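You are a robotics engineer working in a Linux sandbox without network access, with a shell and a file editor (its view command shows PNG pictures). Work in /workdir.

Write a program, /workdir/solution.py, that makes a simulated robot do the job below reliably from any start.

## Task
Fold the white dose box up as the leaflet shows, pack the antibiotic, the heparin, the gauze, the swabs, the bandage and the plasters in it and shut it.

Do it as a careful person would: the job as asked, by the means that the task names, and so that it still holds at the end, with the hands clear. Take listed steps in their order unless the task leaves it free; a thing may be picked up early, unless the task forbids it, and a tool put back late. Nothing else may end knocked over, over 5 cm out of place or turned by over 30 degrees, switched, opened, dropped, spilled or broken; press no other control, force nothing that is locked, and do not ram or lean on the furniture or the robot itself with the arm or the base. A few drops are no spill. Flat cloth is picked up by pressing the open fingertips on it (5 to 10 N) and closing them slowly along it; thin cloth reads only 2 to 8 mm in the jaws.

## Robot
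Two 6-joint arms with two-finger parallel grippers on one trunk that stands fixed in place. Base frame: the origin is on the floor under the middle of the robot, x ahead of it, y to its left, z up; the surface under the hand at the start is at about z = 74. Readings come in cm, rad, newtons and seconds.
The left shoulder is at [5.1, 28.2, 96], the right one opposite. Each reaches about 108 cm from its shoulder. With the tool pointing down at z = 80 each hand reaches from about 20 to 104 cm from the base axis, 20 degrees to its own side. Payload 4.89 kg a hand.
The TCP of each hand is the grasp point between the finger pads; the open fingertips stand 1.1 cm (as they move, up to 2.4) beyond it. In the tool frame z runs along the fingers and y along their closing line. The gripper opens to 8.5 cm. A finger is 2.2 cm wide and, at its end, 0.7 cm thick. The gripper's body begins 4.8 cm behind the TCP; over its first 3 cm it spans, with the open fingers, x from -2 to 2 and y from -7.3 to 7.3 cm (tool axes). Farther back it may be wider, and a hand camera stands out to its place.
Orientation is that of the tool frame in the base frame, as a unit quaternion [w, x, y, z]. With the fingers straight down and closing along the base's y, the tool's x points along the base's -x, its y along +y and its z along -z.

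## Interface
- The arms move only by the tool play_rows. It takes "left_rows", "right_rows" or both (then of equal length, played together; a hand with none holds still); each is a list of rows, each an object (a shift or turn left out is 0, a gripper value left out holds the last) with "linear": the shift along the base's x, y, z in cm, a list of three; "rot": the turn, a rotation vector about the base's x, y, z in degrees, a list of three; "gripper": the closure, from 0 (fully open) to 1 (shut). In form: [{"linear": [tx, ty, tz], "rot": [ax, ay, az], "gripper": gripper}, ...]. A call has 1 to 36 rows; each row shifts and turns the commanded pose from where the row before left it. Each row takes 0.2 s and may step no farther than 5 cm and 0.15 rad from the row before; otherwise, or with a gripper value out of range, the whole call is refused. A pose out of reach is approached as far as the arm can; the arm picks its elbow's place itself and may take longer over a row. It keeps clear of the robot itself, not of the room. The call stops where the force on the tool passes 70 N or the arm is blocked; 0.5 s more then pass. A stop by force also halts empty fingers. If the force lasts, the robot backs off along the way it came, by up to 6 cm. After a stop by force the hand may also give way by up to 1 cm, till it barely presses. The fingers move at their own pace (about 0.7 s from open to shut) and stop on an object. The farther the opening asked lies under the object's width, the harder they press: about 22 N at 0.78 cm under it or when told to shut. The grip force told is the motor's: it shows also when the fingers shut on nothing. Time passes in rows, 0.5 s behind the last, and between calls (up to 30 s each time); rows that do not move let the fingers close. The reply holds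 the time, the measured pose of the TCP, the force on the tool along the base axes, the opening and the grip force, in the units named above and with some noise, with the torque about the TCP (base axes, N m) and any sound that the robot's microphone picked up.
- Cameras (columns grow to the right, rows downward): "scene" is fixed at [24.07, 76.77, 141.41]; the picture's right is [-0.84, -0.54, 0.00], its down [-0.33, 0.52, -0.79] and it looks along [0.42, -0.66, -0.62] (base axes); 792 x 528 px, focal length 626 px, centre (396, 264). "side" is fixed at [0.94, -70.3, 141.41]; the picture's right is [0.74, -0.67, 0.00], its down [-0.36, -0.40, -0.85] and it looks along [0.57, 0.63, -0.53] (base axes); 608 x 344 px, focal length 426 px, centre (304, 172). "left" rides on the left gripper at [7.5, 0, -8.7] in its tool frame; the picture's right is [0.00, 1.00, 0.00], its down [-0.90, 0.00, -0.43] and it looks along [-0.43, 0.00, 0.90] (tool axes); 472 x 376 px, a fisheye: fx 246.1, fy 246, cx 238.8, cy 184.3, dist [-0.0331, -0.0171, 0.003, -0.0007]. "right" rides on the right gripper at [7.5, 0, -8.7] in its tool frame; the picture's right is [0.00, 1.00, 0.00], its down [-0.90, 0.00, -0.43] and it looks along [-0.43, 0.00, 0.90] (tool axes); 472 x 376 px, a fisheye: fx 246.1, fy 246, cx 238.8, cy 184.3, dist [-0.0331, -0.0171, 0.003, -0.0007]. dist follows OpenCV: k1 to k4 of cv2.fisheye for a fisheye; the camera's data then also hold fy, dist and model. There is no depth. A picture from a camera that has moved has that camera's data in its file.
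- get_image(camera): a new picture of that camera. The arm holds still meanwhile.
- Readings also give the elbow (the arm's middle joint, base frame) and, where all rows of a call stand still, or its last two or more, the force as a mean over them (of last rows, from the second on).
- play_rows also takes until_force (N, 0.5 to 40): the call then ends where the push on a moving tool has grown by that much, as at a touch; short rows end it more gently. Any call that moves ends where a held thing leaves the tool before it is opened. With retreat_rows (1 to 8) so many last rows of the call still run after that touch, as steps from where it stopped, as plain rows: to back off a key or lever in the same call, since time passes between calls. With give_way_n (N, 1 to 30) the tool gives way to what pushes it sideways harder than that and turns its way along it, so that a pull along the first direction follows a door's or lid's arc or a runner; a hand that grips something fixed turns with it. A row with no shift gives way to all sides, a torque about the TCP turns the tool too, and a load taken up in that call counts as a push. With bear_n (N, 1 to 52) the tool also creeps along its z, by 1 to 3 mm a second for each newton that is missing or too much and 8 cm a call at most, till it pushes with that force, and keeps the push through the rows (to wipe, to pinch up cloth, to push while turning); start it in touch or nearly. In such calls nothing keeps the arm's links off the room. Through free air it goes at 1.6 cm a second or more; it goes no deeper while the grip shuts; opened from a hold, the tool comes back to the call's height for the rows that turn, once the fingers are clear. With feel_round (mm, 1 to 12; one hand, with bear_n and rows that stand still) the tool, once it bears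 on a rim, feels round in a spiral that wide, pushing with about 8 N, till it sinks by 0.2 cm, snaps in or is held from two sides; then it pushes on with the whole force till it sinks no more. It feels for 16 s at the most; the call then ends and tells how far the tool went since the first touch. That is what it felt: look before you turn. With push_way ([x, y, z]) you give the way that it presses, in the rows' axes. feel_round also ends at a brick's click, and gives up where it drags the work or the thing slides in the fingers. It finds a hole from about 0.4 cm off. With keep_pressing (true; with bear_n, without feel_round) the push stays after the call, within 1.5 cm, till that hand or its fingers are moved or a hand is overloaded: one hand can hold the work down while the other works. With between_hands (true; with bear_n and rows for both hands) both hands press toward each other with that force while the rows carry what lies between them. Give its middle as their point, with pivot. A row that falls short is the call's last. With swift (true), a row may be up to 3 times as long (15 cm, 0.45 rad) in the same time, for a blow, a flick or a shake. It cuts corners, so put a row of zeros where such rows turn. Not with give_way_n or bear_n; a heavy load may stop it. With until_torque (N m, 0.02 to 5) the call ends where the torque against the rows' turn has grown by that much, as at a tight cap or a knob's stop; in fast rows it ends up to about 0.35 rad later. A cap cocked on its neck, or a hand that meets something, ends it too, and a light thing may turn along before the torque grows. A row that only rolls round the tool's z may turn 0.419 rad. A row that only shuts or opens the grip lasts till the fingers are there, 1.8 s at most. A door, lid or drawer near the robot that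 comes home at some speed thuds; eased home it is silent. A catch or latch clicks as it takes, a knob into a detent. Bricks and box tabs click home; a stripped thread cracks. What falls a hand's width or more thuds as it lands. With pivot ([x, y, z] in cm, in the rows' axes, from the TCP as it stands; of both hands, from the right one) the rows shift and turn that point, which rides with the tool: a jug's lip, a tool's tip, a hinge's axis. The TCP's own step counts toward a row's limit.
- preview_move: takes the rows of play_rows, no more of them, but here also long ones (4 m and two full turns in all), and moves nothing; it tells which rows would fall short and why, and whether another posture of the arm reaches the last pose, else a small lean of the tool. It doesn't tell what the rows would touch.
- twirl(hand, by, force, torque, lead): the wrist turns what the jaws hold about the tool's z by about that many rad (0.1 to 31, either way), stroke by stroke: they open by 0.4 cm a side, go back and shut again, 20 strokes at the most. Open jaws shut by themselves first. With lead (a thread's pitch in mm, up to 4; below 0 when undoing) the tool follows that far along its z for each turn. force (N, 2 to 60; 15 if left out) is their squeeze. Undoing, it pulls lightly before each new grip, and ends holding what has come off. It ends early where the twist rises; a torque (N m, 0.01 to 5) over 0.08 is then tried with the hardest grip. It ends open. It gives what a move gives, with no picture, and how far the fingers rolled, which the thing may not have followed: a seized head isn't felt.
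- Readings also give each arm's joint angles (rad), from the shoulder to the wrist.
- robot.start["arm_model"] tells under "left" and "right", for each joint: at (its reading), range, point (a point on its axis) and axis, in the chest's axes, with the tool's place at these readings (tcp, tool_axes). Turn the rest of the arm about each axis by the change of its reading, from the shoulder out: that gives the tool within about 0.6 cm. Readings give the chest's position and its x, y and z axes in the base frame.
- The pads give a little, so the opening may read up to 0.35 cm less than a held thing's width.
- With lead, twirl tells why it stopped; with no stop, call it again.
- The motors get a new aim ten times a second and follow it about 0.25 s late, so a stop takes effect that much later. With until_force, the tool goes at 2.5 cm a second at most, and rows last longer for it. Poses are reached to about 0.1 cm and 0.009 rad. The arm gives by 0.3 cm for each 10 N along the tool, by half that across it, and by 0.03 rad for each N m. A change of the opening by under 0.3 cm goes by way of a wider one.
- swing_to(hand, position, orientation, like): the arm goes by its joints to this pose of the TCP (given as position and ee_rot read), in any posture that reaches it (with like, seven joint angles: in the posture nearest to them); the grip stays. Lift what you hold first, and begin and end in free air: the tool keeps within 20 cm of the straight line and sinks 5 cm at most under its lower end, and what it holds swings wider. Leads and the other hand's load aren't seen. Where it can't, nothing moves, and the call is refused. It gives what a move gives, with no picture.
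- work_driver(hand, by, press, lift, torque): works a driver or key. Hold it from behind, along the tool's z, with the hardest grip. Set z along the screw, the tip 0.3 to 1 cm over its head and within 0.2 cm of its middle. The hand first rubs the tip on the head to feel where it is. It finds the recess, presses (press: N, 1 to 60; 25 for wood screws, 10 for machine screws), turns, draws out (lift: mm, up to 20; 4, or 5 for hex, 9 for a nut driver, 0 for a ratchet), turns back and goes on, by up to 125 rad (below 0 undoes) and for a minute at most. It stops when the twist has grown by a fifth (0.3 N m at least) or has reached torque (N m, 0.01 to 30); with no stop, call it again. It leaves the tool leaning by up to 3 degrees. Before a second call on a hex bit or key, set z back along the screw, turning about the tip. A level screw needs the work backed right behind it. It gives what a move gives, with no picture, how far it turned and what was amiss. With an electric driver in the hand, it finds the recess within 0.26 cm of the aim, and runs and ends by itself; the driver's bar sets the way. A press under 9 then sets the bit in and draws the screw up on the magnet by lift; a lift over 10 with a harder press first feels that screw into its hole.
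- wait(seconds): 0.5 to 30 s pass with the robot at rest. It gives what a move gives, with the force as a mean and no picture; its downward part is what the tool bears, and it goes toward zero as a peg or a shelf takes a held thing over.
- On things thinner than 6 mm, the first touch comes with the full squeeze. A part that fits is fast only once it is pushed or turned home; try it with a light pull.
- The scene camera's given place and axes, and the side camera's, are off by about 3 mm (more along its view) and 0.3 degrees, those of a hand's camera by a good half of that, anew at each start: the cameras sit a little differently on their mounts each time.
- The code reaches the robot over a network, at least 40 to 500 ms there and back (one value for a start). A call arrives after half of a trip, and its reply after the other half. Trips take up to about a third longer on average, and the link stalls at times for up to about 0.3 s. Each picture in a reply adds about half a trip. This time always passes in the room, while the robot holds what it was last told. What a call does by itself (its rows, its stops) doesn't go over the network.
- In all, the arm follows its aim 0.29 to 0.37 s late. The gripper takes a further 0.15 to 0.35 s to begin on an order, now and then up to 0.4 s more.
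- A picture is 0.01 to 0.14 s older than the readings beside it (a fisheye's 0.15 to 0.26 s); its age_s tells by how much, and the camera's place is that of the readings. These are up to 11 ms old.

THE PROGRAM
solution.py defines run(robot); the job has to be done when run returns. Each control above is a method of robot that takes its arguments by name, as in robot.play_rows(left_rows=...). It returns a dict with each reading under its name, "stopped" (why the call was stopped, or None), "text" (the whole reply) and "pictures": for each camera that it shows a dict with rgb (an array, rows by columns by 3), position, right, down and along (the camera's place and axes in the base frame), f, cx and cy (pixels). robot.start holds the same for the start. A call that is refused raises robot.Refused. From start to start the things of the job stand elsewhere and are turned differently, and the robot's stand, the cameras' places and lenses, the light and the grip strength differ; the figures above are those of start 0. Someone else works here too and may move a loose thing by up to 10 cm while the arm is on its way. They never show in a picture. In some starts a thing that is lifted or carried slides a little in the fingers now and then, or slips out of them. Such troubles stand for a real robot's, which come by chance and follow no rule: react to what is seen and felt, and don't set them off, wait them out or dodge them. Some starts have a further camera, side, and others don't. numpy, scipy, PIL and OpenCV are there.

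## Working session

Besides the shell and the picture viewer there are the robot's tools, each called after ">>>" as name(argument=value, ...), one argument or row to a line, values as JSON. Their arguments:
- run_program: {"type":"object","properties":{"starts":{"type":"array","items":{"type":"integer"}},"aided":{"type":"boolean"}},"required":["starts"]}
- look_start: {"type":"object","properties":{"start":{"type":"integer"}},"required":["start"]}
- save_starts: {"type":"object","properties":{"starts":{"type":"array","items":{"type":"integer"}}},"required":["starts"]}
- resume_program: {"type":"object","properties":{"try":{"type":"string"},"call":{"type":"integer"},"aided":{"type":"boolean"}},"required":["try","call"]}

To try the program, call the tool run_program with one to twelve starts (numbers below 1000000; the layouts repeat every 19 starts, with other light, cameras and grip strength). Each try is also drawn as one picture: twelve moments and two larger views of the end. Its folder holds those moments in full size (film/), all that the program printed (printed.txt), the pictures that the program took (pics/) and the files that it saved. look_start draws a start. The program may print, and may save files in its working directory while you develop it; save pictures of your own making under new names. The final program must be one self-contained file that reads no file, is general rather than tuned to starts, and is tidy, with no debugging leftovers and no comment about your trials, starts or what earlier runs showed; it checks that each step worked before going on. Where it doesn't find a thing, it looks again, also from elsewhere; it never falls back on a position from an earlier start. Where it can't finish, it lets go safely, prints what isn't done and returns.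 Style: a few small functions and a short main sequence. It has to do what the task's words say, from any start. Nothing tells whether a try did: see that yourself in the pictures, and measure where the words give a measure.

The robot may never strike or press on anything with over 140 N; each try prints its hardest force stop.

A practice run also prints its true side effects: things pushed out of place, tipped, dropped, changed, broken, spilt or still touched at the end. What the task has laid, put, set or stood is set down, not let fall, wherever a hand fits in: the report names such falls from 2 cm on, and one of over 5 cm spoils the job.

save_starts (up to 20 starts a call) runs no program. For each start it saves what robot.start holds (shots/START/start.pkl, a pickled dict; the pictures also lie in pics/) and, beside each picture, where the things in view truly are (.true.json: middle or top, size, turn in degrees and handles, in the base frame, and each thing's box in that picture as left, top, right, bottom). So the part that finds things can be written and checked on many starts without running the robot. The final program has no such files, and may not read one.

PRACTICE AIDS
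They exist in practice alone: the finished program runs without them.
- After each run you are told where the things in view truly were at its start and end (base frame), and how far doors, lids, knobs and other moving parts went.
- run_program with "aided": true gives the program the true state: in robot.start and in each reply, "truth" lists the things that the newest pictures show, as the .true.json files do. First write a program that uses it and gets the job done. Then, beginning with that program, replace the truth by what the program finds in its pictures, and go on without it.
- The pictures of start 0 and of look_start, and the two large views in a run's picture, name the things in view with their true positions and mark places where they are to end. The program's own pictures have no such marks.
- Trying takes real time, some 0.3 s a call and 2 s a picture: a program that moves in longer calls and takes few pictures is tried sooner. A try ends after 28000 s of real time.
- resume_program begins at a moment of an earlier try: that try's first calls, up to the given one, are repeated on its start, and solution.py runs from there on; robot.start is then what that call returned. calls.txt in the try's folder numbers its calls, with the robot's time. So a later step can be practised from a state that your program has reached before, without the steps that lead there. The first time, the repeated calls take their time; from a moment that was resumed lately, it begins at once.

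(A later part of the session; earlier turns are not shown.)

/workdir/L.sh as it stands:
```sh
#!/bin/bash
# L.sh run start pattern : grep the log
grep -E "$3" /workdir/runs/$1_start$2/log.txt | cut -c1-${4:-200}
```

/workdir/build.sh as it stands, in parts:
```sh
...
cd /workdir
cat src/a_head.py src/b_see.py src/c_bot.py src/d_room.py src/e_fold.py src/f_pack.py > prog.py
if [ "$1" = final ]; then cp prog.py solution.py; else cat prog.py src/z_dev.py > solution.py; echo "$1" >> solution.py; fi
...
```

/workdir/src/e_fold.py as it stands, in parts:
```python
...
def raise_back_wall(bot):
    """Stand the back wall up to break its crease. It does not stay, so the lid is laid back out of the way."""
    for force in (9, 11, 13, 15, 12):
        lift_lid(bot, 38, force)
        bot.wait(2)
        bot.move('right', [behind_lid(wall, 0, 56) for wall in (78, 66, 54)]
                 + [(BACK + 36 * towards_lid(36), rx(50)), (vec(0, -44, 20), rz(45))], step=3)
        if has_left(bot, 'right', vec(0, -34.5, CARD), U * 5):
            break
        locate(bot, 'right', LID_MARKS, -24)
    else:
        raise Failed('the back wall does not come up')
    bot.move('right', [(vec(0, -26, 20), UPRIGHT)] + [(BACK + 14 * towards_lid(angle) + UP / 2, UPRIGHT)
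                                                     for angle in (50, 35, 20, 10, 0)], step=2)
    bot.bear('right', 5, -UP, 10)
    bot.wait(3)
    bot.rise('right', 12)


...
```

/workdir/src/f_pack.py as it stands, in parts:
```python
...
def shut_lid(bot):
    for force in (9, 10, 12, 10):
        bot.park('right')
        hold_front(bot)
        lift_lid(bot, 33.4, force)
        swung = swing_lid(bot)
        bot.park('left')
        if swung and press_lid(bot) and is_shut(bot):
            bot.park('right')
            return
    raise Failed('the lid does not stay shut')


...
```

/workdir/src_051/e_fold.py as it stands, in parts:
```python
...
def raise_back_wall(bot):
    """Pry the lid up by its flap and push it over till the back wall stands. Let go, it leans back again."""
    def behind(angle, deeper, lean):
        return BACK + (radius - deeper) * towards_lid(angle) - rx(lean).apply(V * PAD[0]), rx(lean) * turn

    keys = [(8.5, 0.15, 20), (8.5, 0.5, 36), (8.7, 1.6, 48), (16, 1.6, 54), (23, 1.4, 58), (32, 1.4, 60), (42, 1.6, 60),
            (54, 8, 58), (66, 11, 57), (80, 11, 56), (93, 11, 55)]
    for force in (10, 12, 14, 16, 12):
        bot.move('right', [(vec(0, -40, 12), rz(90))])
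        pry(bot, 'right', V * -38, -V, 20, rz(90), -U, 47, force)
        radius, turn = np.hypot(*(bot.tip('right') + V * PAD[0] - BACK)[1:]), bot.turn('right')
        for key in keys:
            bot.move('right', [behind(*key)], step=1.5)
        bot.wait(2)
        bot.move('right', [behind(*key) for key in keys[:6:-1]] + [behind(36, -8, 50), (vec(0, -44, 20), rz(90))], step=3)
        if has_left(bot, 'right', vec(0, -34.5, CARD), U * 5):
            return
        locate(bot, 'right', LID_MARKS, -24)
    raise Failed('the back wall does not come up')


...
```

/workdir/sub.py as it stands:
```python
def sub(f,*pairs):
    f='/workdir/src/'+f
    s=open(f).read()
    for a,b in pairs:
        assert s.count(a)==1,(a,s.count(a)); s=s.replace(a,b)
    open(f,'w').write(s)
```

>>> resume_program(
  try="053_start10",
  call=325,
  aided=true,
)

```text
start 10: the program ran to its end; ended at 837 s after 34 calls; force stops 0; side effects: none; picture: runs/054_start10/film.png
truly, at the start (base frame, cm): white dose box middle [75.5, 11.0, 74.1], turned -172.0 degrees; antibiotic middle [87.6, 37.6, 75.1], turned -130.0 degrees; white dose box inside top [75.5, 10.8, 74.3], turned -172.0 degrees; heparin middle [65.7, 42.4, 75.0], turned 109.0 degrees; gauze middle [89.8, 50.6, 75.0], turned -83.0 degrees; swabs middle [73.3, -41.8, 75.1], turned 171.0 degrees; bandage middle [89.1, -50.2, 75.2], turned -159.0 degrees; plasters middle [93.3, -35.6, 74.9], turned -121.0 degrees; white dose box right lid wing middle [66.3, -15.1, 74.1], turned to 0.0 degrees (shut 90.0, open 0.0); white dose box lid flap middle [80.5, -24.2, 74.1], turned to 0.0 degrees (shut 90.0, open 0.0); white dose box right back ear middle [63.6, -3.1, 74.1], turned to 0.0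 degrees (shut 90.0, open 0.0); white dose box lid middle [78.9, -12.9, 74.1], turned to 0.0 degrees (shut 90.0, open 0.0); white dose box right front ear middle [60.1, 21.1, 74.1], turned to -0.0 degrees (shut 90.0, open 0.0); white dose box inner wall middle [72.9, 29.0, 74.1], turned to -0.0 degrees (shut 90.0, open 0.0); white dose box wall top middle [73.3, 26.1, 74.1], turned to -0.0 degrees (shut 90.0, open 0.0); white dose box front wall middle [73.7, 23.2, 74.1], turned to -0.0 degrees (shut 90.0, open 0.0)
truly, at the end (base frame, cm): white dose box middle [71.2, 6.6, 74.1], turned -178.0 degrees; antibiotic middle [72.5, 1.5, 75.4], turned -88.0 degrees; white dose box inside top [71.2, 6.5, 74.3], turned -178.0 degrees; heparin middle [72.3, 10.1, 75.3], turned 92.0 degrees; gauze middle [65.6, 9.7, 75.3], turned 2.0 degrees; swabs middle [77.5, 10.1, 75.4], turned -178.0 degrees; bandage middle [77.7, 3.6, 75.5], turned -178.0 degrees; plasters middle [82.0, -35.6, 74.9], turned -120.0 degrees; white dose box wall top middle [70.8, 16.0, 79.5], turned to 78.5 degrees (shut 90.0, open 0.0); white dose box front wall middle [70.8, 16.3, 76.8], turned to 89.6 degrees (shut 90.0, open 0.0); white dose box right front ear middle [62.6, 15.7, 76.8], turned to 89.6 degrees (shut 90.0, open 0.0); white dose box inner wall middle [70.8, 15.6, 77.0], turned to 100.5 degrees (shut 90.0, open 0.0); white dose box lid flap middle [70.8, 15.2, 76.6], turned to 87.5 degrees (shut 90.0, open 0.0); white dose box lid middle [71.2, 6.1, 79.1], turned to 92.6 degrees (shut 90.0, open 0.0); white dose box right lid wing middle [60.7, 6.0, 77.0], turned to 95.7 degrees (shut 90.0, open 0.0); white dose box right side middle [60.0, 6.2, 76.8], turned to 89.5 degrees (shut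 90.0, open 0.0)
truly, parts that move: white dose box right lid wing turns from 90 (shut) to 0 (open) degrees: 0 at the start, 0 to 166.7 on the way, 95.7 at the end; white dose box lid flap turns from 90 (shut) to 0 (open) degrees: 0 at the start, 0 to 139 on the way, 87.5 at the end; white dose box right back ear turns from 90 (shut) to 0 (open) degrees: 0 at the start, 0 to 89.6 on the way, 89.6 at the end; white dose box lid turns from 90 (shut) to 0 (open) degrees: 0 at the start, -2.8 to 92.6 on the way, 92.6 at the end; white dose box right front ear turns from 90 (shut) to 0 (open) degrees: -0 at the start, -0 to 89.6 on the way, 89.6 at the end; white dose box inner wall turns from 90 (shut) to 0 (open) degrees: -0 at the start, -0 to 100.5 on the way, 100.5 at the end; white dose box wall top turns from 90 (shut) to 0 (open) degrees: -0 at the start, -0 to 79.1 on the way, 78.5 at the end; white dose box front wall turns from 90 (shut) to 0 (open) degrees: -0 at the start, -0 to 90.1 on the way, 89.6 at the end
The box is folded, packed and shut.
```

```bash
cd /workdir && ./L.sh 054 10 "lift_lid|pry|press_lid|swing|END|==|hold_front" 170; ./L.sh 053 10 "plasters|draw|grip:" 150 | tail -32
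```

```text
== shut the lid #0 
#4 740.8 hold_front:1120 l(3.99 9.39 6.72) F(0.3 -0.2 -0.1) o0.02 | err(0.11 -0.07 -0.0) wt79 iw100 fw90 ls90 rs89 lbe89 rbe89 
#5 743.1 hold_front:1121.hold_down18 l(4.00 9.36 5.64) F(-5.2 0.8 19.8) o0.02 | err(0.11 -0.07 -0.0) wt79 iw100 fw90 ls90 rs89 lbe89 rbe89 
#6 746.3 lift_lid:1037 r(-0.07 -35.10 18.06) F(0.2 0.1 -0.4) o0.00 | err(0.11 -0.07 -0.0) wt79 iw100 fw90 ls90 lf79 rs89 lbe89 lid-1 
#7 748.2 pry:821 r(-0.79 -36.35 0.29) F(0.1 0.3 0.4) o0.00 | err(0.11 -0.07 -0.0) lf79 wt79 iw100 fw90 lid-1 ls90 rlw96 llw99 
#8 750.0 pry:822.bear5 r(-0.80 -36.32 0.01) F(-2.2 -1.8 5.7) o0.00 | err(0.11 -0.07 -0.0) lf79 wt79 iw100 fw90 lid-1 ls90 rlw96 llw99 
#9 755.1 pry:826.bear9 r(-0.73 -34.75 0.03) F(0.4 -4.1 5.8) o0.00 | err(0.11 -0.07 -0.0) lf92 wt79 iw100 fw90 lid-1 ls90 rlw96 llw99 
#10 759.5 pry:828 r(-0.78 -34.13 4.11) F(0.1 -0.0 0.1) o0.00 | err(0.01 -0.07 0.1) lf88 wt79 iw100 fw90 lid-1 ls90 rlw96 llw99 
#11 761.0 lift_lid:1041 r(0.03 -33.98 3.34) F(0.7 -0.8 -0.2) o0.00 | err(0.01 -0.07 0.1) lf79 wt79 iw100 fw90 lid-1 ls90 rlw96 llw99 
#12 762.4 lift_lid:1041 r(-0.03 -33.55 2.90) F(-0.1 0.0 0.1) o0.00 | err(0.01 -0.07 0.1) lf79 wt79 iw100 fw90 lid-1 ls90 rlw96 llw99 
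#13 763.5 lift_lid:1041 r(0.01 -32.20 2.71) F(-0.1 0.3 -0.9) o0.00 | err(0.01 -0.07 0.1) lf79 wt79 iw100 fw90 ls90 rlw96 llw99 
#14 771.5 lift_lid:1043 r(-0.08 -11.38 16.72) F(0.1 -0.3 0.3) o0.00 | err(0.01 -0.07 0.0) lid8 wt79 iw100 fw90 lf79 rlw96 llw99 ls90 
#15 772.7 lift_lid:1043 r(0.02 -9.88 16.91) F(0.1 -0.4 -0.5) o0.00 | err(0.01 -0.07 0.1) lid8 wt79 iw100 fw90 lf79 llw99 rlw96 ls90 
#16 774.7 swing_lid:1131 r(0.15 -3.52 15.19) F(-0.0 -1.1 -0.3) o0.00 | err(0.01 -0.07 0.1) lid32 wt79 iw100 fw90 lf79 llw99 rlw96 ls90 
#17 775.8 swing_lid:1131 r(-0.02 -2.12 14.43) F(0.8 -0.8 0.5) o0.00 | err(0.01 -0.07 0.1) lid40 wt79 iw100 fw90 lf79 llw99 rlw96 ls90 
#18 777.0 swing_lid:1131 r(-0.03 -0.88 13.53) F(0.5 -1.0 0.4) o0.00 | err(0.01 -0.07 0.1) lid47 wt79 iw100 fw90 lf79 llw99 rlw96 ls90 
#19 778.1 swing_lid:1131 r(0.04 0.46 12.37) F(1.4 -0.5 0.8) o0.00 | err(0.01 -0.07 0.1) lid56 wt79 iw100 fw90 lf79 llw99 rlw96 ls90 
#20 779.3 swing_lid:1131 r(-0.04 1.47 11.16) F(-0.3 -1.3 1.5) o0.00 | err(0.01 -0.07 0.1) lid63 wt79 lf86 iw100 fw90 llw99 rlw96 ls90 
#21 780.4 swing_lid:1131 r(-0.03 2.29 9.78) F(0.0 -1.5 1.9) o0.00 | err(0.01 -0.07 0.1) lid71 lf100 wt79 iw100 fw90 llw99 rlw96 ls90 
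#22 781.6 swing_lid:1131 r(0.00 2.54 8.54) F(-0.4 0.2 2.9) o0.00 | err(0.01 -0.07 0.1) lid77 lf104 wt79 iw100 fw90 llw99 rlw96 bw90 
#23 782.7 swing_lid:1131 r(0.06 2.74 7.55) F(-1.3 -2.8 3.0) o0.00 | err(0.01 -0.07 0.1) lid82 wt79 lf107 iw100 fw90 llw99 rlw96 bw90 
#26 790.3 press_lid:1139 r(0.08 2.76 5.42) F(-0.4 0.3 1.9) o0.00 | err(0.02 0.03 0.5) lid92 wt79 lf88 iw100 fw90 llw99 rlw96 bw90 !! stopped in row 10 (right hand): F
#27 793.0 press_lid:1141.bear12 r(0.08 2.77 5.39) F(-2.0 0.2 10.9) o0.00 | err(0.02 0.03 0.5) lid92 wt79 lf88 iw100 fw90 llw99 rlw96 bw90 
#28 818.6 press_lid:1142.wait l(-3.87 31.83 23.86) F(-0.6 0.3 0.9) o0.02 r(0.11 2.76 5.39) F(-0.5 -0.1 12.3) o0.00 | err(-0.08 0.04 0.4) lid92 wt78 lf88 iw100 fw90 llw99 
#29 820.0 press_lid:1143.rise r(0.04 2.65 13.44) F(0.0 0.0 1.2) o0.00 | err(-0.08 0.04 0.4) lid93 wt78 iw100 lf88 fw90 llw99 rlw96 bw90 
END {'antibiotic': ([72.5, 1.5, 75.4], 0), 'heparin': ([72.3, 10.1, 75.3], 0), 'gauze': ([65.6, 9.7, 75.3], 0), 'swabs': ([77.5, 10.1, 75.4], 0), 'bandage': ([77.7, 3.6, 
#91 550.7 grip:613 l(18.28 30.42 8.40) F(0.1 0.4 -0.2) o5.23 | err(0.10 -0.06 -0.0) lfe90 lf79 wt79 fw90 iw100 ls90 rlw96 rfe90 
#92 554.8 grip:614 l(18.31 30.29 0.23) F(-0.5 -0.1 -1.0) o5.23 | err(0.10 -0.06 -0.0) lfe90 fw90 wt79 lf79 iw100 ls90 rfe90 rlw96 
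#93 556.3 grip:617 l(18.21 30.23 0.25) F(-0.3 -0.5 -0.5) o3.57 g12 | err(0.10 -0.06 -0.0) lfe90 fw90 wt79 iw100 lf79 ls90 rfe90 rlw96 
#94 557.7 grip:619 l(18.20 30.23 3.48) F(0.5 -0.1 -0.7) o3.57 g12 | err(0.10 -0.06 -0.0) lfe90 fw90 wt79 lf79 iw100 ls90 rfe90 rlw96 
#104 583.3 grip:613 l(-3.76 36.16 8.41) F(0.2 -0.4 0.2) o4.80 | err(0.11 -0.05 -0.0) wt79 fw90 lf79 rfe90 iw100 lfe90 rlw96 
#105 587.4 grip:614 l(-3.68 35.90 0.37) F(0.8 0.5 -0.1) o4.80 | err(0.11 -0.05 -0.0) fw90 wt79 rfe90 iw100 lf79 lfe90 rlw96 
#106 588.9 grip:617 l(-3.43 36.02 0.37) F(-0.1 0.0 -0.1) o3.19 g11 | err(0.11 -0.05 -0.0) fw90 wt79 rfe90 iw100 lf79 lfe90 rlw96 
#107 590.2 grip:619 l(-3.55 35.83 3.41) F(0.2 0.4 1.0) o3.19 g11 | err(0.11 -0.05 -0.0) fw90 wt79 rfe90 iw100 lf79 lfe90 rlw96 
#117 616.2 grip:613 l(20.98 43.34 8.56) F(-0.2 -0.2 -0.5) o5.77 | err(0.11 -0.05 -0.0) lf79 rlw96 llw99 lfe90 wt79 fw90 iw100 
#118 620.3 grip:614 l(21.04 43.22 0.42) F(-0.7 0.4 0.9) o5.77 | err(0.11 -0.05 -0.0) lf79 rlw96 lfe90 llw99 fw90 wt79 iw100 
#119 622.5 grip:617 l(20.97 43.10 0.29) F(0.3 0.5 -1.3) o4.18 g10 | err(0.11 -0.05 -0.0) lf79 rlw96 lfe90 llw99 fw90 wt79 iw100 
#120 623.9 grip:619 l(20.96 43.11 3.51) F(0.7 0.6 0.0) o4.18 g10 | err(0.11 -0.05 -0.0) lf79 rlw96 lfe90 llw99 fw90 wt79 iw100 
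#131 648.2 grip:613 r(-0.09 -48.65 8.51) F(0.7 0.5 -0.1) o6.40 | err(0.14 -0.03 0.0) lf79 llw99 rlw96 wt79 fw90 rfe90 iw100 
#132 652.2 grip:614 r(0.19 -48.35 0.22) F(0.0 0.1 0.3) o6.40 | err(0.14 -0.03 0.0) lf79 llw99 rlw96 wt79 fw90 rfe90 iw100 
#133 653.8 grip:617 r(0.04 -48.44 0.27) F(0.0 0.0 0.0) o4.77 g11 | err(0.14 -0.03 0.0) lf79 llw99 rlw96 wt79 fw90 rfe90 iw100 
#134 655.1 grip:619 r(-0.13 -48.48 3.51) F(-0.1 0.0 -0.7) o4.77 g11 | err(0.14 -0.03 0.0) lf79 llw99 rlw96 wt79 fw90 rfe90 iw100 
#144 679.8 grip:613 r(15.22 -58.10 8.59) F(-0.7 0.3 0.1) o5.58 | err(0.05 0.18 -0.0) lf79 wt79 fw90 rfe90 iw100 llw99 lfe90 lid-1 
#145 683.9 grip:614 r(15.45 -58.04 0.10) F(0.3 -0.0 0.3) o5.58 | err(0.05 0.18 -0.0) lf79 wt79 fw90 rfe90 iw100 llw99 lfe90 lid-1 
#146 686.1 grip:617 r(15.32 -58.10 0.24) F(0.3 1.0 0.2) o3.98 g10 | err(0.05 0.18 -0.0) lf79 wt79 fw90 rfe90 iw100 llw99 lfe90 lid-1 
#147 687.5 grip:619 r(15.29 -58.15 3.53) F(0.2 -0.4 -0.2) o3.98 g10 | err(0.05 0.18 -0.0) lf79 wt79 fw90 rfe90 iw100 llw99 lfe90 lid-1 
   pack #156 plasters (93.5 -35.5 60) err(0.16 0.06 1)
#157 715.0 grip:613 r(20.16 -43.82 8.52) F(0.0 0.1 0.0) o6.12 | err(0.06 0.17 0.1) llw99 lf79 lid-1 wt79 fw90 rfe90 iw100 lfe90 
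#158 719.0 grip:614 r(20.20 -43.86 0.13) F(-0.2 0.4 -0.2) o6.12 | err(0.06 0.17 0.1) llw99 lf79 lid-1 wt79 fw90 rfe90 iw100 lfe90 
#159 720.6 grip:617 r(20.22 -43.77 0.38) F(0.4 -0.0 -0.2) o4.45 g11 | err(0.06 0.17 0.1) llw99 lf79 lid-1 wt79 fw90 rfe90 iw100 lfe90 
#160 721.9 grip:619 r(20.01 -43.64 3.60) F(-0.2 0.6 0.5) o4.45 g11 | err(0.06 0.17 0.1) llw99 lf79 lid-1 wt79 fw90 rfe90 iw100 lfe90 
   pack #166 plasters (65.5 3.4 4) err(0.06 0.24 1)
   pack #254 plasters None None
END {'antibiotic': ([72.9, 2.0, 75.4], 0), 'heparin': ([72.6, 10.5, 75.3], 0), 'gauze': ([65.8, 10.1, 75.3], 0), 'swabs': ([77.9, 10.6, 75.4], 0), 'ba
```

```bash
cd /workdir && python3 - <<'E'
from sub import sub
sub('f_pack.py',("for force in (9, 10, 12, 10):","for force in (12, 13, 14, 12):"))
sub('e_fold.py',("for force in (9, 11, 13, 15, 12):","for force in (10, 12, 14, 16, 12):"))
E
./build.sh "DEV={'first':8,'slip':{'antibiotic':9.5,'heparin':13,'gauze':7.5,'swabs':-33,'bandage':-18,'plasters':-9}}"
```

```text
1204 prog.py
```

>>> resume_program(
  try="053_start10",
  call=245,
  aided=true,
)

```text
start 10: the program ran to its end; ended at 952 s after 231 calls; force stops 0; side effects: dose box on the floor; dose swabs was dropped, not set down; picture: runs/055_start10/film.png
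truly, at the start (base frame, cm): white dose box middle [75.5, 11.0, 74.1], turned -172.0 degrees; antibiotic middle [87.6, 37.6, 75.1], turned -130.0 degrees; white dose box inside top [75.5, 10.8, 74.3], turned -172.0 degrees; heparin middle [65.7, 42.4, 75.0], turned 109.0 degrees; gauze middle [89.8, 50.6, 75.0], turned -83.0 degrees; swabs middle [73.3, -41.8, 75.1], turned 171.0 degrees; bandage middle [89.1, -50.2, 75.2], turned -159.0 degrees; plasters middle [93.3, -35.6, 74.9], turned -121.0 degrees; white dose box right lid wing middle [66.3, -15.1, 74.1], turned to 0.0 degrees (shut 90.0, open 0.0); white dose box lid flap middle [80.5, -24.2, 74.1], turned to 0.0 degrees (shut 90.0, open 0.0); white dose box right back ear middle [63.6, -3.1, 74.1], turned to 0.0 degrees (shut 90.0, open 0.0); white dose box lid middle [78.9, -12.9, 74.1], turned to 0.0 degrees (shut 90.0, open 0.0); white dose box right front ear middle [60.1, 21.1, 74.1], turned to -0.0 degrees (shut 90.0, open 0.0); white dose box inner wall middle [72.9, 29.0, 74.1], turned to -0.0 degrees (shut 90.0, open 0.0); white dose box wall top middle [73.3, 26.1, 74.1], turned to -0.0 degrees (shut 90.0, open 0.0); white dose box front wall middle [73.7, 23.2, 74.1], turned to -0.0 degrees (shut 90.0, open 0.0)
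truly, at the end (base frame, cm): white dose box middle [59.6, 19.3, 0.1], turned -100.0 degrees; antibiotic middle [57.2, 10.9, 1.4], turned -10.0 degrees; white dose box inside top [59.8, 19.3, 0.3], turned -100.0 degrees; heparin middle [54.8, 18.9, 1.3], turned 170.0 degrees; gauze middle [52.0, 13.6, 1.3], turned 80.0 degrees; swabs middle [11.8, 15.9, 5.7], turned -74.0 degrees; bandage middle [89.1, -50.2, 75.2], turned -159.0 degrees; plasters middle [93.3, -35.6, 74.9], turned -121.0 degrees
truly, parts that move: white dose box right lid wing turns from 90 (shut) to 0 (open) degrees: 0 at the start, 0 to 166.7 on the way, 95.7 at the end; white dose box lid flap turns from 90 (shut) to 0 (open) degrees: 0 at the start, 0 to 139 on the way, 77.6 at the end; white dose box right back ear turns from 90 (shut) to 0 (open) degrees: 0 at the start, 0 to 88.8 on the way, 88.6 at the end; white dose box lid turns from 90 (shut) to 0 (open) degrees: 0 at the start, -2.8 to 10 on the way, -0 at the end; white dose box right front ear turns from 90 (shut) to 0 (open) degrees: -0 at the start, -0 to 89.6 on the way, 89.6 at the end; white dose box inner wall turns from 90 (shut) to 0 (open) degrees: -0 at the start, -0 to 100.4 on the way, 100.4 at the end; white dose box wall top turns from 90 (shut) to 0 (open) degrees: -0 at the start, -0 to 79.1 on the way, 78.6 at the end; white dose box front wall turns from 90 (shut) to 0 (open) degrees: -0 at the start, -0 to 89.6 on the way, 89.6 at the end
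Stopped: not to be seen: swabs. Not done: pack the box; shut the lid.
```

```bash
cd /workdir; ./L.sh 055 10 "INJECTED|draw|pack #|fit #|FAILED|grip:61[49]|set_down" 175 | cut -c1-175 | head -110
```

```text
   fit #2 locate:467 (71.1 6.6 2.5) q0.78 err(0.09 -0.09 -0.0) wt79 ls90 iw100 fw90 lbe89 rs89 rfe90 rbe89
   pack #6 antibiotic (87.9 37.7 50) err(0.32 0.09 0)
#8 554.5 grip:614 l(18.03 30.49 0.04) F(0.0 0.2 0.9) o5.24 | err(0.09 -0.09 -0.1) fw90 wt79 iw100 lf79 ls90 rfe90 rlw96 
#10 557.4 grip:619 l(18.03 30.48 3.56) F(0.2 0.2 -0.5) o3.60 g11 | err(0.09 -0.09 -0.1) fw90 wt79 lf79 iw100 ls90 rfe90 rlw96 
   INJECTED antibiotic at v=9.5 -> (array([ 5.1, 22.1,  1.1]), 'yaw', 71, 'tilt', 0)
   fit #17 locate:467 (71.1 6.7 2.6) q0.88 err(0.11 -0.02 0.1) wt79 ls90 iw100 fw90 lbe89 rs89 rbe89 rfe90
   pack #17 antibiotic None None
   pack #20 antibiotic (75.5 29.1 74) err(0.35 0.17 -0)
   pack #23 antibiotic (75.5 29.0 74) err(0.33 0.07 -0)
#25 583.2 grip:614 l(5.40 21.87 0.17) F(0.0 0.6 0.1) o5.23 | err(0.11 -0.02 0.0) fw90 wt79 iw100 rfe90 ls90 rs89 lf79 lbe89 
#27 586.1 grip:619 l(5.49 22.07 3.47) F(-0.7 -0.6 -0.5) o3.58 g12 | err(0.11 -0.02 0.0) wt79 fw90 iw100 rfe90 ls90 rs89 lf79 lbe89 
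#29 593.8 set_down:647 l(1.00 -4.75 0.56) F(-0.3 -0.3 0.0) o3.58 g11 | err(0.11 -0.02 0.1) lbe89 rbe89 ls90 rs89 iw100 wt79 fw90 !! stopped in row 18 (left hand): F
   fit #33 locate:467 (71.1 6.7 2.6) q0.88 err(0.12 -0.04 0.1) wt79 ls90 iw100 fw90 lbe89 rs89 rfe90 rbe89
   pack #33 antibiotic (72.6 1.6 -86) err(0.31 -0.16 1)
   pack #36 heparin (66.0 42.5 -71) err(0.26 0.05 0)
#38 614.7 grip:614 l(-3.56 35.90 0.23) F(-0.4 0.5 0.2) o4.83 | err(0.12 -0.04 0.0) fw90 wt79 rfe90 iw100 lf79 rlw96 llw99 
#40 617.6 grip:619 l(-3.50 36.04 3.49) F(-0.1 -0.3 0.2) o3.22 g11 | err(0.12 -0.04 0.0) fw90 wt79 rfe90 iw100 lf79 rlw96 llw99 
   INJECTED heparin at v=13.0 -> (array([ 0.9, 13.3,  3.5]), 'yaw', 89, 'tilt', 44)
   fit #47 locate:467 (71.2 6.7 2.5) q0.88 err(0.15 -0.06 -0.0) wt79 ls90 iw100 fw90 lbe89 rs89 rfe90 rbe89
   pack #47 heparin None None
   pack #50 heparin None None
   pack #52 heparin None None
   pack #54 heparin (71.8 19.9 -90) err(0.43 -0.10 -2)
#56 647.0 grip:614 l(1.16 13.11 0.23) F(-1.3 -1.0 0.1) o4.84 | err(0.15 -0.06 -0.0) fw90 iw100 wt79 rfe90 ls90 rs89 lbe89 rbe89 
#58 650.6 grip:619 l(1.26 13.17 3.43) F(-0.2 -0.3 -0.5) o3.58 g18 | err(0.15 -0.06 0.2) wt79 fw90 iw100 rfe90 ls90 rs89 lbe89 rbe89 
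#60 657.4 set_down:647 l(1.12 3.48 0.55) F(0.1 -0.6 1.2) o3.58 g17 | err(0.05 -0.05 -0.0) iw100 fw90 wt79 ls90 rfe90 rs89 lbe89 rbe89 !! stopped in row 18 (left hand): F
   fit #64 locate:467 (71.2 6.6 2.3) q0.88 err(0.06 -0.10 -0.2) wt79 ls90 iw100 fw90 lbe89 rs89 rfe90 rbe89
   pack #64 heparin (72.4 9.4 -87) err(0.26 0.13 0)
   pack #67 gauze (90.1 50.7 -82) err(0.34 0.14 1)
#69 678.9 grip:614 l(20.72 43.30 0.35) F(0.2 -1.1 -0.1) o5.84 | err(0.06 -0.10 -0.2) lf79 rlw96 lid-1 llw99 fw90 wt79 iw100 
#71 681.8 grip:619 l(20.59 43.43 3.48) F(0.4 -0.1 0.3) o4.14 g11 | err(0.06 -0.10 -0.2) lf79 rlw96 lid-1 llw99 fw90 wt79 iw100 
   INJECTED gauze at v=7.5 -> (array([ 3.4, 32.3,  1. ]), 'yaw', -52, 'tilt', 0)
   fit #78 locate:467 (71.2 6.6 2.4) q0.88 err(0.10 -0.11 -0.1) wt79 ls90 iw100 fw90 lbe89 rs89 rbe89 rfe90
   pack #78 gauze None None
   pack #81 gauze (73.5 39.1 -49) err(0.19 0.12 1)
   pack #84 gauze (73.6 39.1 -49) err(0.30 0.09 1)
#86 709.9 grip:614 l(3.62 32.36 0.15) F(0.6 0.1 -0.5) o5.85 | err(0.10 -0.11 -0.1) fw90 wt79 iw100 rfe90 lf79 ls90 rlw96 lid-1 
#88 712.8 grip:619 l(3.71 32.37 3.51) F(0.1 -0.3 -0.1) o4.16 g11 | err(0.10 -0.11 -0.1) fw90 wt79 iw100 rfe90 lf79 ls90 rlw96 lid-1 
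#90 720.6 set_down:647 l(-5.68 3.39 0.55) F(-0.2 0.9 1.7) o4.16 g10 | err(0.10 -0.11 -0.1) rs89 rfe90 iw100 fw90 wt79 rbe89 ls90 !! stopped in row 18 (left hand): F
   fit #94 locate:467 (71.2 6.6 2.4) q0.89 err(0.10 -0.07 -0.1) wt79 ls90 iw100 fw90 lbe89 rs89 rbe89 rfe90
   pack #94 gauze (65.5 9.8 3) err(0.17 0.06 -0)
   pack #98 swabs (73.3 -41.7 -9) err(0.05 0.05 0)
#100 739.4 grip:614 r(-0.04 -48.60 0.32) F(0.0 0.4 -0.3) o6.44 | err(0.10 -0.07 -0.1) lf79 lid-1 llw99 rlw96 wt79 fw90 iw100 
#102 742.3 grip:619 r(0.17 -48.31 3.43) F(0.1 -0.1 -1.1) o4.76 g9 | err(0.10 -0.07 -0.1) lf79 lid-1 llw99 rlw96 wt79 fw90 iw100 
   INJECTED swabs at v=-33.0 -> (array([  3.5, -28.8,   1.4]), 'yaw', -7, 'tilt', 180)
   fit #109 locate:467 (71.2 6.9 2.5) q0.88 err(0.06 0.24 0.0) wt79 ls90 iw100 fw90 lbe89 rs89 rbe89 bw1
   pack #109 swabs None None
   pack #112 swabs (76.1 -21.9 -5) err(0.18 0.12 -0)
   pack #115 swabs (76.1 -22.0 -5) err(0.18 -0.03 0)
#116 766.0 draw:577 r(3.89 -29.91 9.07) F(0.7 0.3 0.4) o0.01 | err(0.06 0.24 0.2) lf78 llw99 lid-2 rlw96 bw1 lbe89 rbe89 ls90 
#117 769.6 draw:578 r(3.89 -29.59 2.60) F(0.2 0.2 0.7) o0.01 | err(0.06 0.24 0.2) lf78 llw99 rlw96 lbe89 rbe89 ls90 !! stopped in row 2 (right hand): F
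#118 771.1 draw:579.bear4 r(3.91 -29.60 2.58) F(-1.3 -0.3 4.5) o0.01 | err(0.06 0.24 0.2) lf78 llw99 rlw96 lbe89 rbe89 ls90 
#119 773.9 draw:580.bear4 r(0.41 -22.57 2.59) F(1.1 -0.8 3.3) o0.01 | err(2.33 -6.63 3.2) lf78 llw99 rlw96 lbe89 rbe89 wt79 
#120 775.3 draw:582.rise r(0.39 -22.57 10.44) F(-0.3 0.0 0.5) o0.01 | err(2.33 -6.63 3.2) lf78 llw99 rlw96 lbe89 rbe89 wt79 
#121 776.6 draw:583 r(-1.08 -19.56 20.33) F(-0.3 -0.1 0.4) o0.01 | err(2.33 -6.63 3.2) lf78 llw99 rlw96 wt79 lbe89 rbe89 
   fit #123 locate:467 (69.0 13.9 -0.5) q0.82 err(0.11 0.31 0.2) lbe89 ls90 rbe89 wt79 iw100 fw90 rs89
   pack #127 swabs (72.3 -15.3 -8) err(0.13 -0.05 -0)
#128 788.6 draw:577 r(3.91 -29.61 8.86) F(0.6 0.5 0.6) o0.01 | err(0.11 0.31 0.2) lf78 llw99 rlw96 lbe89 rbe89 wt79 
#129 792.2 draw:578 r(3.91 -29.61 2.61) F(-0.1 -0.9 1.5) o0.01 | err(0.11 0.31 0.2) lf78 llw99 rlw96 lbe89 rbe89 wt79 !! stopped in row 2 (right hand): F
#130 793.8 draw:579.bear4 r(3.91 -29.62 2.60) F(-1.2 -1.0 4.8) o0.01 | err(0.11 0.31 0.2) lf78 llw99 rlw96 lbe89 rbe89 wt79 
#131 796.4 draw:580.bear4 r(0.42 -22.52 2.58) F(0.1 -1.5 4.0) o0.01 | err(2.91 -6.78 1.9) lf78 llw99 rlw96 lbe89 wt79 rbe89 
#132 797.7 draw:582.rise r(0.27 -22.47 10.37) F(-0.4 -0.5 0.2) o0.01 | err(2.91 -6.78 1.9) lf78 llw99 rlw96 lbe89 wt79 rbe89 
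#133 799.0 draw:583 r(-1.11 -19.61 20.47) F(-0.7 -0.1 0.1) o0.01 | err(2.90 -6.78 1.9) lf78 llw99 wt79 rlw96 fw90 iw100 
   fit #135 locate:467 (66.5 21.0 -2.2) q0.72 err(0.06 0.23 0.1) lbe89 ls90 wt79 rbe89 iw100 fw90 rs89
   pack #140 swabs (68.9 -8.1 -10) err(0.10 -0.03 -0)
#141 812.6 draw:577 r(3.81 -29.37 8.84) F(-0.2 0.3 0.4) o0.01 | err(0.06 0.23 0.3) lf78 llw99 rlw96 lbe89 rbe89 ls90 
#142 816.2 draw:578 r(3.83 -29.87 2.61) F(-0.2 0.7 1.5) o0.01 | err(0.06 0.23 0.3) lf78 llw99 rlw96 lbe89 rbe89 ls90 !! stopped in row 2 (right hand): F
#143 817.8 draw:579.bear4 r(3.83 -29.86 2.60) F(-1.0 -0.7 5.0) o0.01 | err(0.06 0.23 0.3) lf78 llw99 rlw96 lbe89 rbe89 ls90 
#144 820.5 draw:580.bear4 r(0.35 -22.86 2.59) F(1.4 -2.2 5.0) o0.01 | err(2.72 -6.77 2.5) lf78 llw99 rlw96 lbe89 rbe89 wt79 
#145 821.9 draw:582.rise r(0.22 -22.66 10.31) F(-0.0 0.2 0.3) o0.01 | err(2.72 -6.77 2.5) lf78 llw99 rlw96 lbe89 rbe89 wt79 
#146 823.2 draw:583 r(-1.06 -19.94 20.40) F(0.3 0.2 -0.5) o0.01 | err(2.72 -6.77 2.5) lf78 llw99 rlw96 wt79 lbe89 rbe89 
   fit #148 locate:467 (64.4 28.2 -4.4) q0.74 err(0.12 0.21 0.3) lbe89 ls90 rbe89 wt79 iw100 fw90 rs89
   pack #152 swabs (65.7 -1.1 -12) err(0.11 0.04 0)
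#153 835.3 draw:577 r(3.76 -29.80 8.76) F(-0.4 0.9 -0.2) o0.01 | err(0.12 0.21 0.2) lf78 llw99 rlw96 lbe89 rbe89 wt79 
#154 838.8 draw:578 r(3.77 -29.55 2.60) F(-0.5 -0.0 1.1) o0.01 | err(0.12 0.21 0.2) lf78 llw99 rlw96 lbe89 rbe89 wt79 !! stopped in row 2 (right hand): F
#155 840.3 draw:579.bear4 r(3.77 -29.55 2.59) F(-0.8 -1.1 4.1) o0.01 | err(0.12 0.21 0.2) lf78 llw99 rlw96 lbe89 rbe89 wt79 
#156 842.9 draw:580.bear4 r(0.30 -22.56 2.57) F(0.0 -2.8 5.3) o0.01 | err(2.66 -6.73 2.5) lf78 llw99 rlw96 lbe89 rbe89 wt79 
#157 844.2 draw:582.rise r(0.11 -22.45 10.35) F(-0.8 -0.2 0.3) o0.01 | err(2.66 -6.73 2.5) lf78 llw99 rlw96 lbe89 wt79 rbe89 
#158 845.6 draw:583 r(-1.04 -19.36 20.43) F(0.4 0.6 0.6) o0.01 | err(2.66 -6.73 2.5) lf78 llw99 wt79 rlw96 fw90 iw100 
   fit #160 locate:467 (62.5 35.4 -6.8) q0.69 err(-0.11 0.21 0.0) lbe89 rbe89 wt79 ls90 llw99 fw90
   pack #167 swabs (63.0 6.1 -15) err(0.31 0.02 0)
#168 861.9 draw:577 l(4.31 -29.63 8.68) F(-0.3 -0.1 -0.1) o0.02 | err(-0.11 0.21 0.1) lf78 llw99 rlw96 lbe89 rbe89 ls90 
#169 865.4 draw:578 l(4.20 -29.65 2.58) F(-0.2 -0.1 0.9) o0.02 | err(-0.11 0.21 0.1) lf78 llw99 rlw96 lbe89 rbe89 ls90 !! stopped in row 2 (left hand): F
#170 867.0 draw:579.bear4 l(4.21 -29.60 2.57) F(-1.2 -1.5 4.4) o0.02 | err(-0.11 0.21 0.1) lf78 llw99 rlw96 lbe89 rbe89 ls90 
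#171 869.8 draw:580.bear4 l(0.27 -22.54 2.60) F(1.1 -2.0 4.7) o0.02 | err(3.07 -6.68 2.0) lf78 llw99 rlw96 lbe89 rbe89 ls90 
#172 871.1 draw:582.rise l(0.36 -22.55 10.16) F(-0.2 0.3 0.0) o0.02 | err(3.09 -6.78 2.0) lf78 llw99 rlw96 lbe89 rbe89 ls90 
#173 872.5 draw:583 l(-1.26 -19.56 20.12) F(-0.4 -1.0 -0.1) o0.02 | err(3.09 -6.78 2.0) lf78 llw99 rlw96 lbe89 rbe89 ls90 
   fit #175 locate:467 (60.7 42.5 -8.8) q0.68 err(0.17 -0.06 0.1) lbe89 ls90 rbe89 wt79 iw100 fw90 rs89
   pack #179 swabs (59.9 13.7 -17) err(0.22 -0.04 -1)
#180 883.3 draw:577 l(3.83 -29.32 9.17) F(0.0 -0.1 -0.5) o0.02 | err(0.17 -0.06 0.0) lf78 llw99 rlw96 lbe89 rbe89 ls90 
#181 886.9 draw:578 l(4.23 -29.19 2.60) F(-0.0 -1.1 1.6) o0.02 | err(0.17 -0.06 0.0) lf78 llw99 rlw96 lbe89 rbe89 ls90 !! stopped in row 2 (left hand): F
#182 888.5 draw:579.bear4 l(4.23 -29.19 2.59) F(-0.1 0.7 2.4) o0.02 | err(0.17 -0.06 0.0) lf78 llw99 rlw96 lbe89 rbe89 ls90 
#183 891.0 draw:580.bear4 l(0.56 -22.66 2.60) F(0.8 -0.1 2.7) o0.02 | err(2.69 -6.48 2.6) lf78 llw99 rlw96 lbe89 rbe89 ls90 
#184 892.4 draw:582.rise l(0.55 -22.67 10.32) F(-0.5 -0.3 -0.3) o0.02 | err(2.69 -6.48 2.6) lf78 llw99 rlw96 lbe89 rbe89 ls90 
#185 893.7 draw:583 l(-0.87 -19.73 20.38) F(-0.6 -0.8 0.4) o0.02 | err(2.69 -6.48 2.6) llw99 lf78 rlw96 lbe89 rbe89 ls90 
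   fit #187 locate:467 (59.4 49.3 -11.3) q0.68 err(0.15 -0.05 -0.1) lbe89 ls90 wt79 rbe89 iw100 fw90 rs89
   pack #191 swabs (57.4 20.6 -19) err(0.30 0.01 -0)
#192 904.8 draw:577 l(4.01 -29.30 8.98) F(0.2 -0.5 0.8) o0.02 | err(0.15 -0.05 0.1) lf78 llw99 rlw96 lbe89 rbe89 ls90 
#193 908.4 draw:578 l(3.91 -29.08 2.60) F(0.5 0.4 1.7) o0.02 | err(0.15 -0.05 0.0) lf78 llw99 rlw96 lbe89 rbe89 ls90 !! stopped in row 2 (left hand): F
#194 910.0 draw:579.bear4 l(3.90 -29.08 2.58) F(-0.6 -0.0 5.2) o0.02 | err(0.15 -0.05 0.0) lf78 llw99 rlw96 lbe89 rbe89 ls90 
#195 912.5 draw:580.bear4 l(0.34 -22.53 2.41) F(-0.6 -0.2 0.7) o0.02 | err(29.60 1.20 -92.3)  !! heard: thud, thud
#196 913.9 draw:582.rise l(0.31 -22.63 10.43) F(-0.0 -0.9 0.2) o0.02 | err(29.54 5.37 -91.3)  
#197 915.2 draw:583 l(-1.39 -19.83 20.43) F(-0.5 -0.2 0.0) o0.02 | err(29.54 5.37 -91.3)  
   fit #199 locate:467 (68.6 52.4 0.2) q0.67 err(34.19 -3.08 -79.8) 
   pack #203 swabs None None
   pack #205 swabs None None
   pack #207 swabs None None
   pack #213 swabs None None
   pack #219 swabs None None
   pack #225 swabs None None
```

View /workdir/runs/055_start10/film.png

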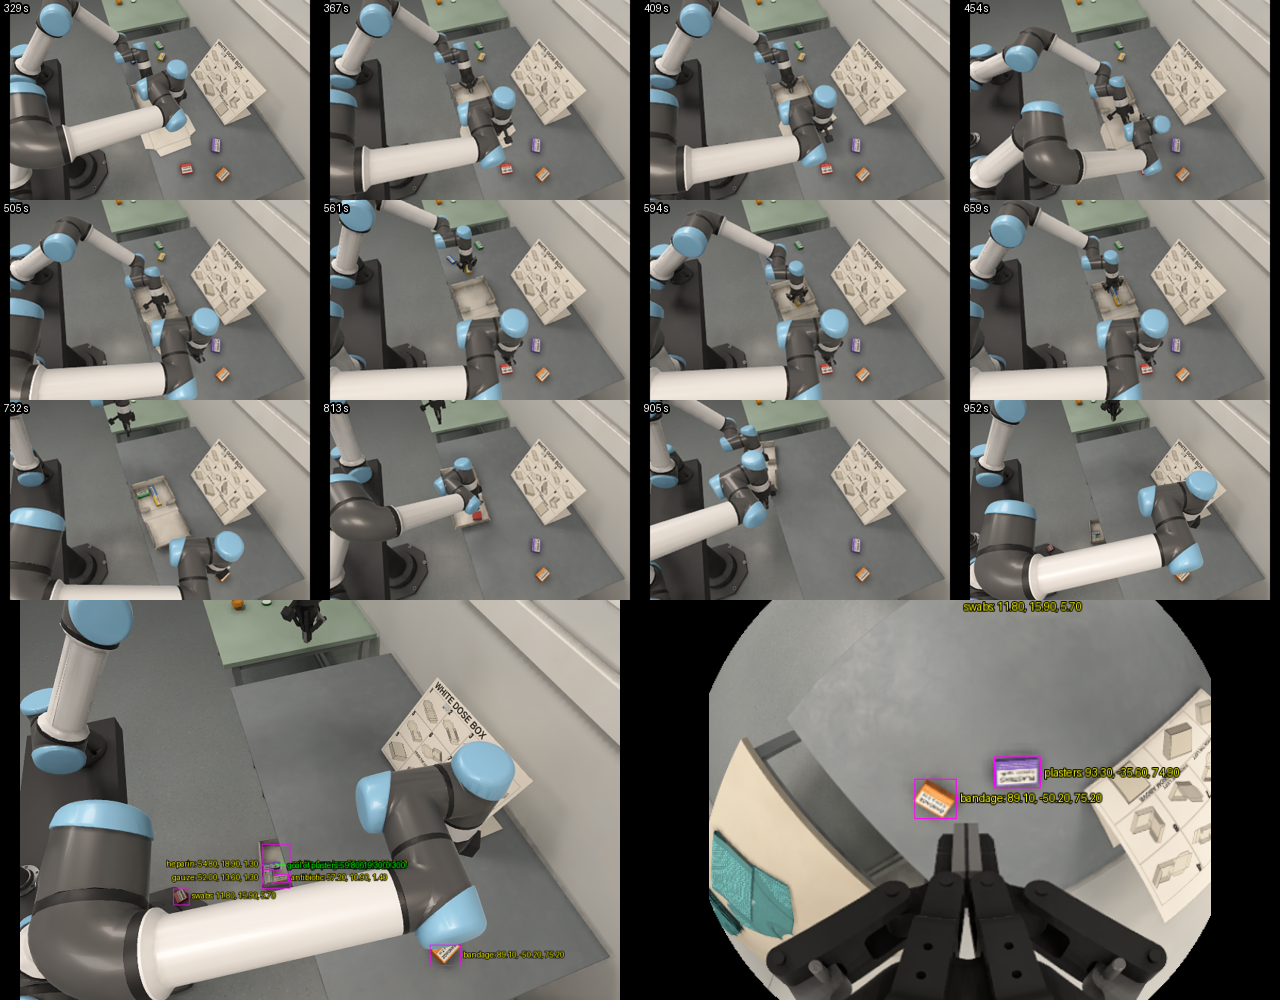

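```bash
cd /workdir && ./L.sh 055 10 "^#(1[0-5]|7[1-6]|10[2-7]|4[0-5]) " 260 | sed -E 's/ (wt|iw|fw|ls|rs|lf|[lr][bf]e|[lr]lw|lid|bw)-?[0-9]+//g'; grep -h "left the\|leaves\|slip" runs/05[1-3]*/log.txt | cut -c1-260 | sed -E 's/ (wt|iw|fw|ls|rs|lf|[lr][bf]e|[lr]lw|lid|bw)-?[0-9]+//g'
```

```text
#10 557.4 grip:619 l(18.03 30.48 3.56) F(0.2 0.2 -0.5) o3.60 g11 | err(0.09 -0.09 -0.1) 
#11 560.8 carry:657 l(1.78 15.36 7.38) F(0.9 1.2 -0.7) o3.19 | err(0.09 -0.09 -0.0) !! stopped in row 15 (left hand): the held thing left the tool; the commanded pose is now the measured one
#12 562.4 carry:657 l(1.84 15.51 7.50) F(0.1 -0.2 -0.3) o4.11 | err(0.09 -0.09 -0.0) 
#13 564.0 carry:657.wait l(1.84 15.51 7.49) F(-0.8 0.0 0.3) o4.11 r(-3.91 -47.58 24.04) F(-0.4 0.3 -0.1) o0.00 | err(0.09 -0.09 -0.0) 
#15 565.5 carry:663.rise l(1.77 15.52 13.82) F(-0.5 0.9 -0.5) o4.11 | err(0.09 -0.09 -0.1) 
#40 617.6 grip:619 l(-3.50 36.04 3.49) F(-0.1 -0.3 0.2) o3.22 g11 | err(0.12 -0.04 0.0) 
#41 620.7 carry:657 l(0.84 13.00 7.46) F(0.2 0.1 0.1) o3.22 g12 | err(0.12 -0.04 0.1) 
#42 622.5 carry:657 l(0.84 13.00 7.46) F(-0.0 -0.5 0.7) o4.12 | err(0.12 -0.04 0.1) 
#43 624.0 carry:657.wait l(0.84 13.00 7.46) F(0.8 0.1 -0.1) o4.12 r(-4.05 -47.63 24.04) F(0.4 0.1 0.0) o0.00 | err(0.12 -0.04 0.1) 
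#45 625.5 carry:663.rise l(0.83 13.03 13.88) F(-0.0 -0.3 0.6) o4.12 | err(0.12 -0.04 0.1) 
#71 681.8 grip:619 l(20.59 43.43 3.48) F(0.4 -0.1 0.3) o4.14 g11 | err(0.06 -0.10 -0.2) 
#72 685.9 carry:657 l(-1.88 21.60 7.51) F(0.3 0.3 0.9) o3.82 | err(0.06 -0.10 -0.2) !! stopped in row 17 (left hand): the held thing left the tool; the commanded pose is now the measured one
#73 687.4 carry:657 l(-1.78 21.74 7.55) F(0.3 -0.7 -1.1) o4.73 | err(0.06 -0.10 -0.2) 
#74 689.0 carry:657.wait l(-1.78 21.74 7.55) F(-0.7 0.3 -0.3) o4.73 r(-3.82 -47.60 24.05) F(-0.1 -1.4 -0.6) o0.00 | err(0.06 -0.10 -0.2) 
#76 690.3 carry:663.rise l(-1.75 21.86 13.70) F(-0.6 -0.1 -0.1) o4.73 | err(0.06 -0.10 -0.2) 
#102 742.3 grip:619 r(0.17 -48.31 3.43) F(0.1 -0.1 -1.1) o4.76 g9 | err(0.10 -0.07 -0.1) 
#103 744.9 carry:657 r(3.07 -33.04 9.09) F(-0.5 0.5 -0.3) o4.76 g9 | err(0.10 -0.07 -0.0) 
#104 746.6 carry:657 r(3.06 -33.05 9.08) F(-0.2 -0.6 0.3) o5.66 | err(0.10 -0.07 -0.0) 
#105 748.2 carry:657.wait l(-4.06 32.15 24.12) F(0.2 -0.1 -0.2) o0.02 r(3.06 -33.05 9.08) F(0.5 -0.0 0.4) o5.66 | err(0.10 -0.07 -0.0) 
#107 749.5 carry:663.rise r(2.96 -32.88 14.15) F(-0.5 0.6 -0.9) o5.66 | err(0.10 -0.07 -0.0) 
#381 820.0 put_in:1011 r(-0.09 -23.41 20.92) F(-1.2 0.1 -0.6) o4.13 | err(0.04 0.03 -0.2) !! heard: thud stopped in row 11 (right hand): the held thing left the tool; the commanded pose is now the measured one
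#296 705.8 put_in:1011 l(0.95 3.93 7.25) F(0.1 0.3 0.2) o3.14 | err(0.02 0.09 -0.0) !! stopped in row 21 (left hand): the held thing left the tool; the commanded pose is now the measured one
```

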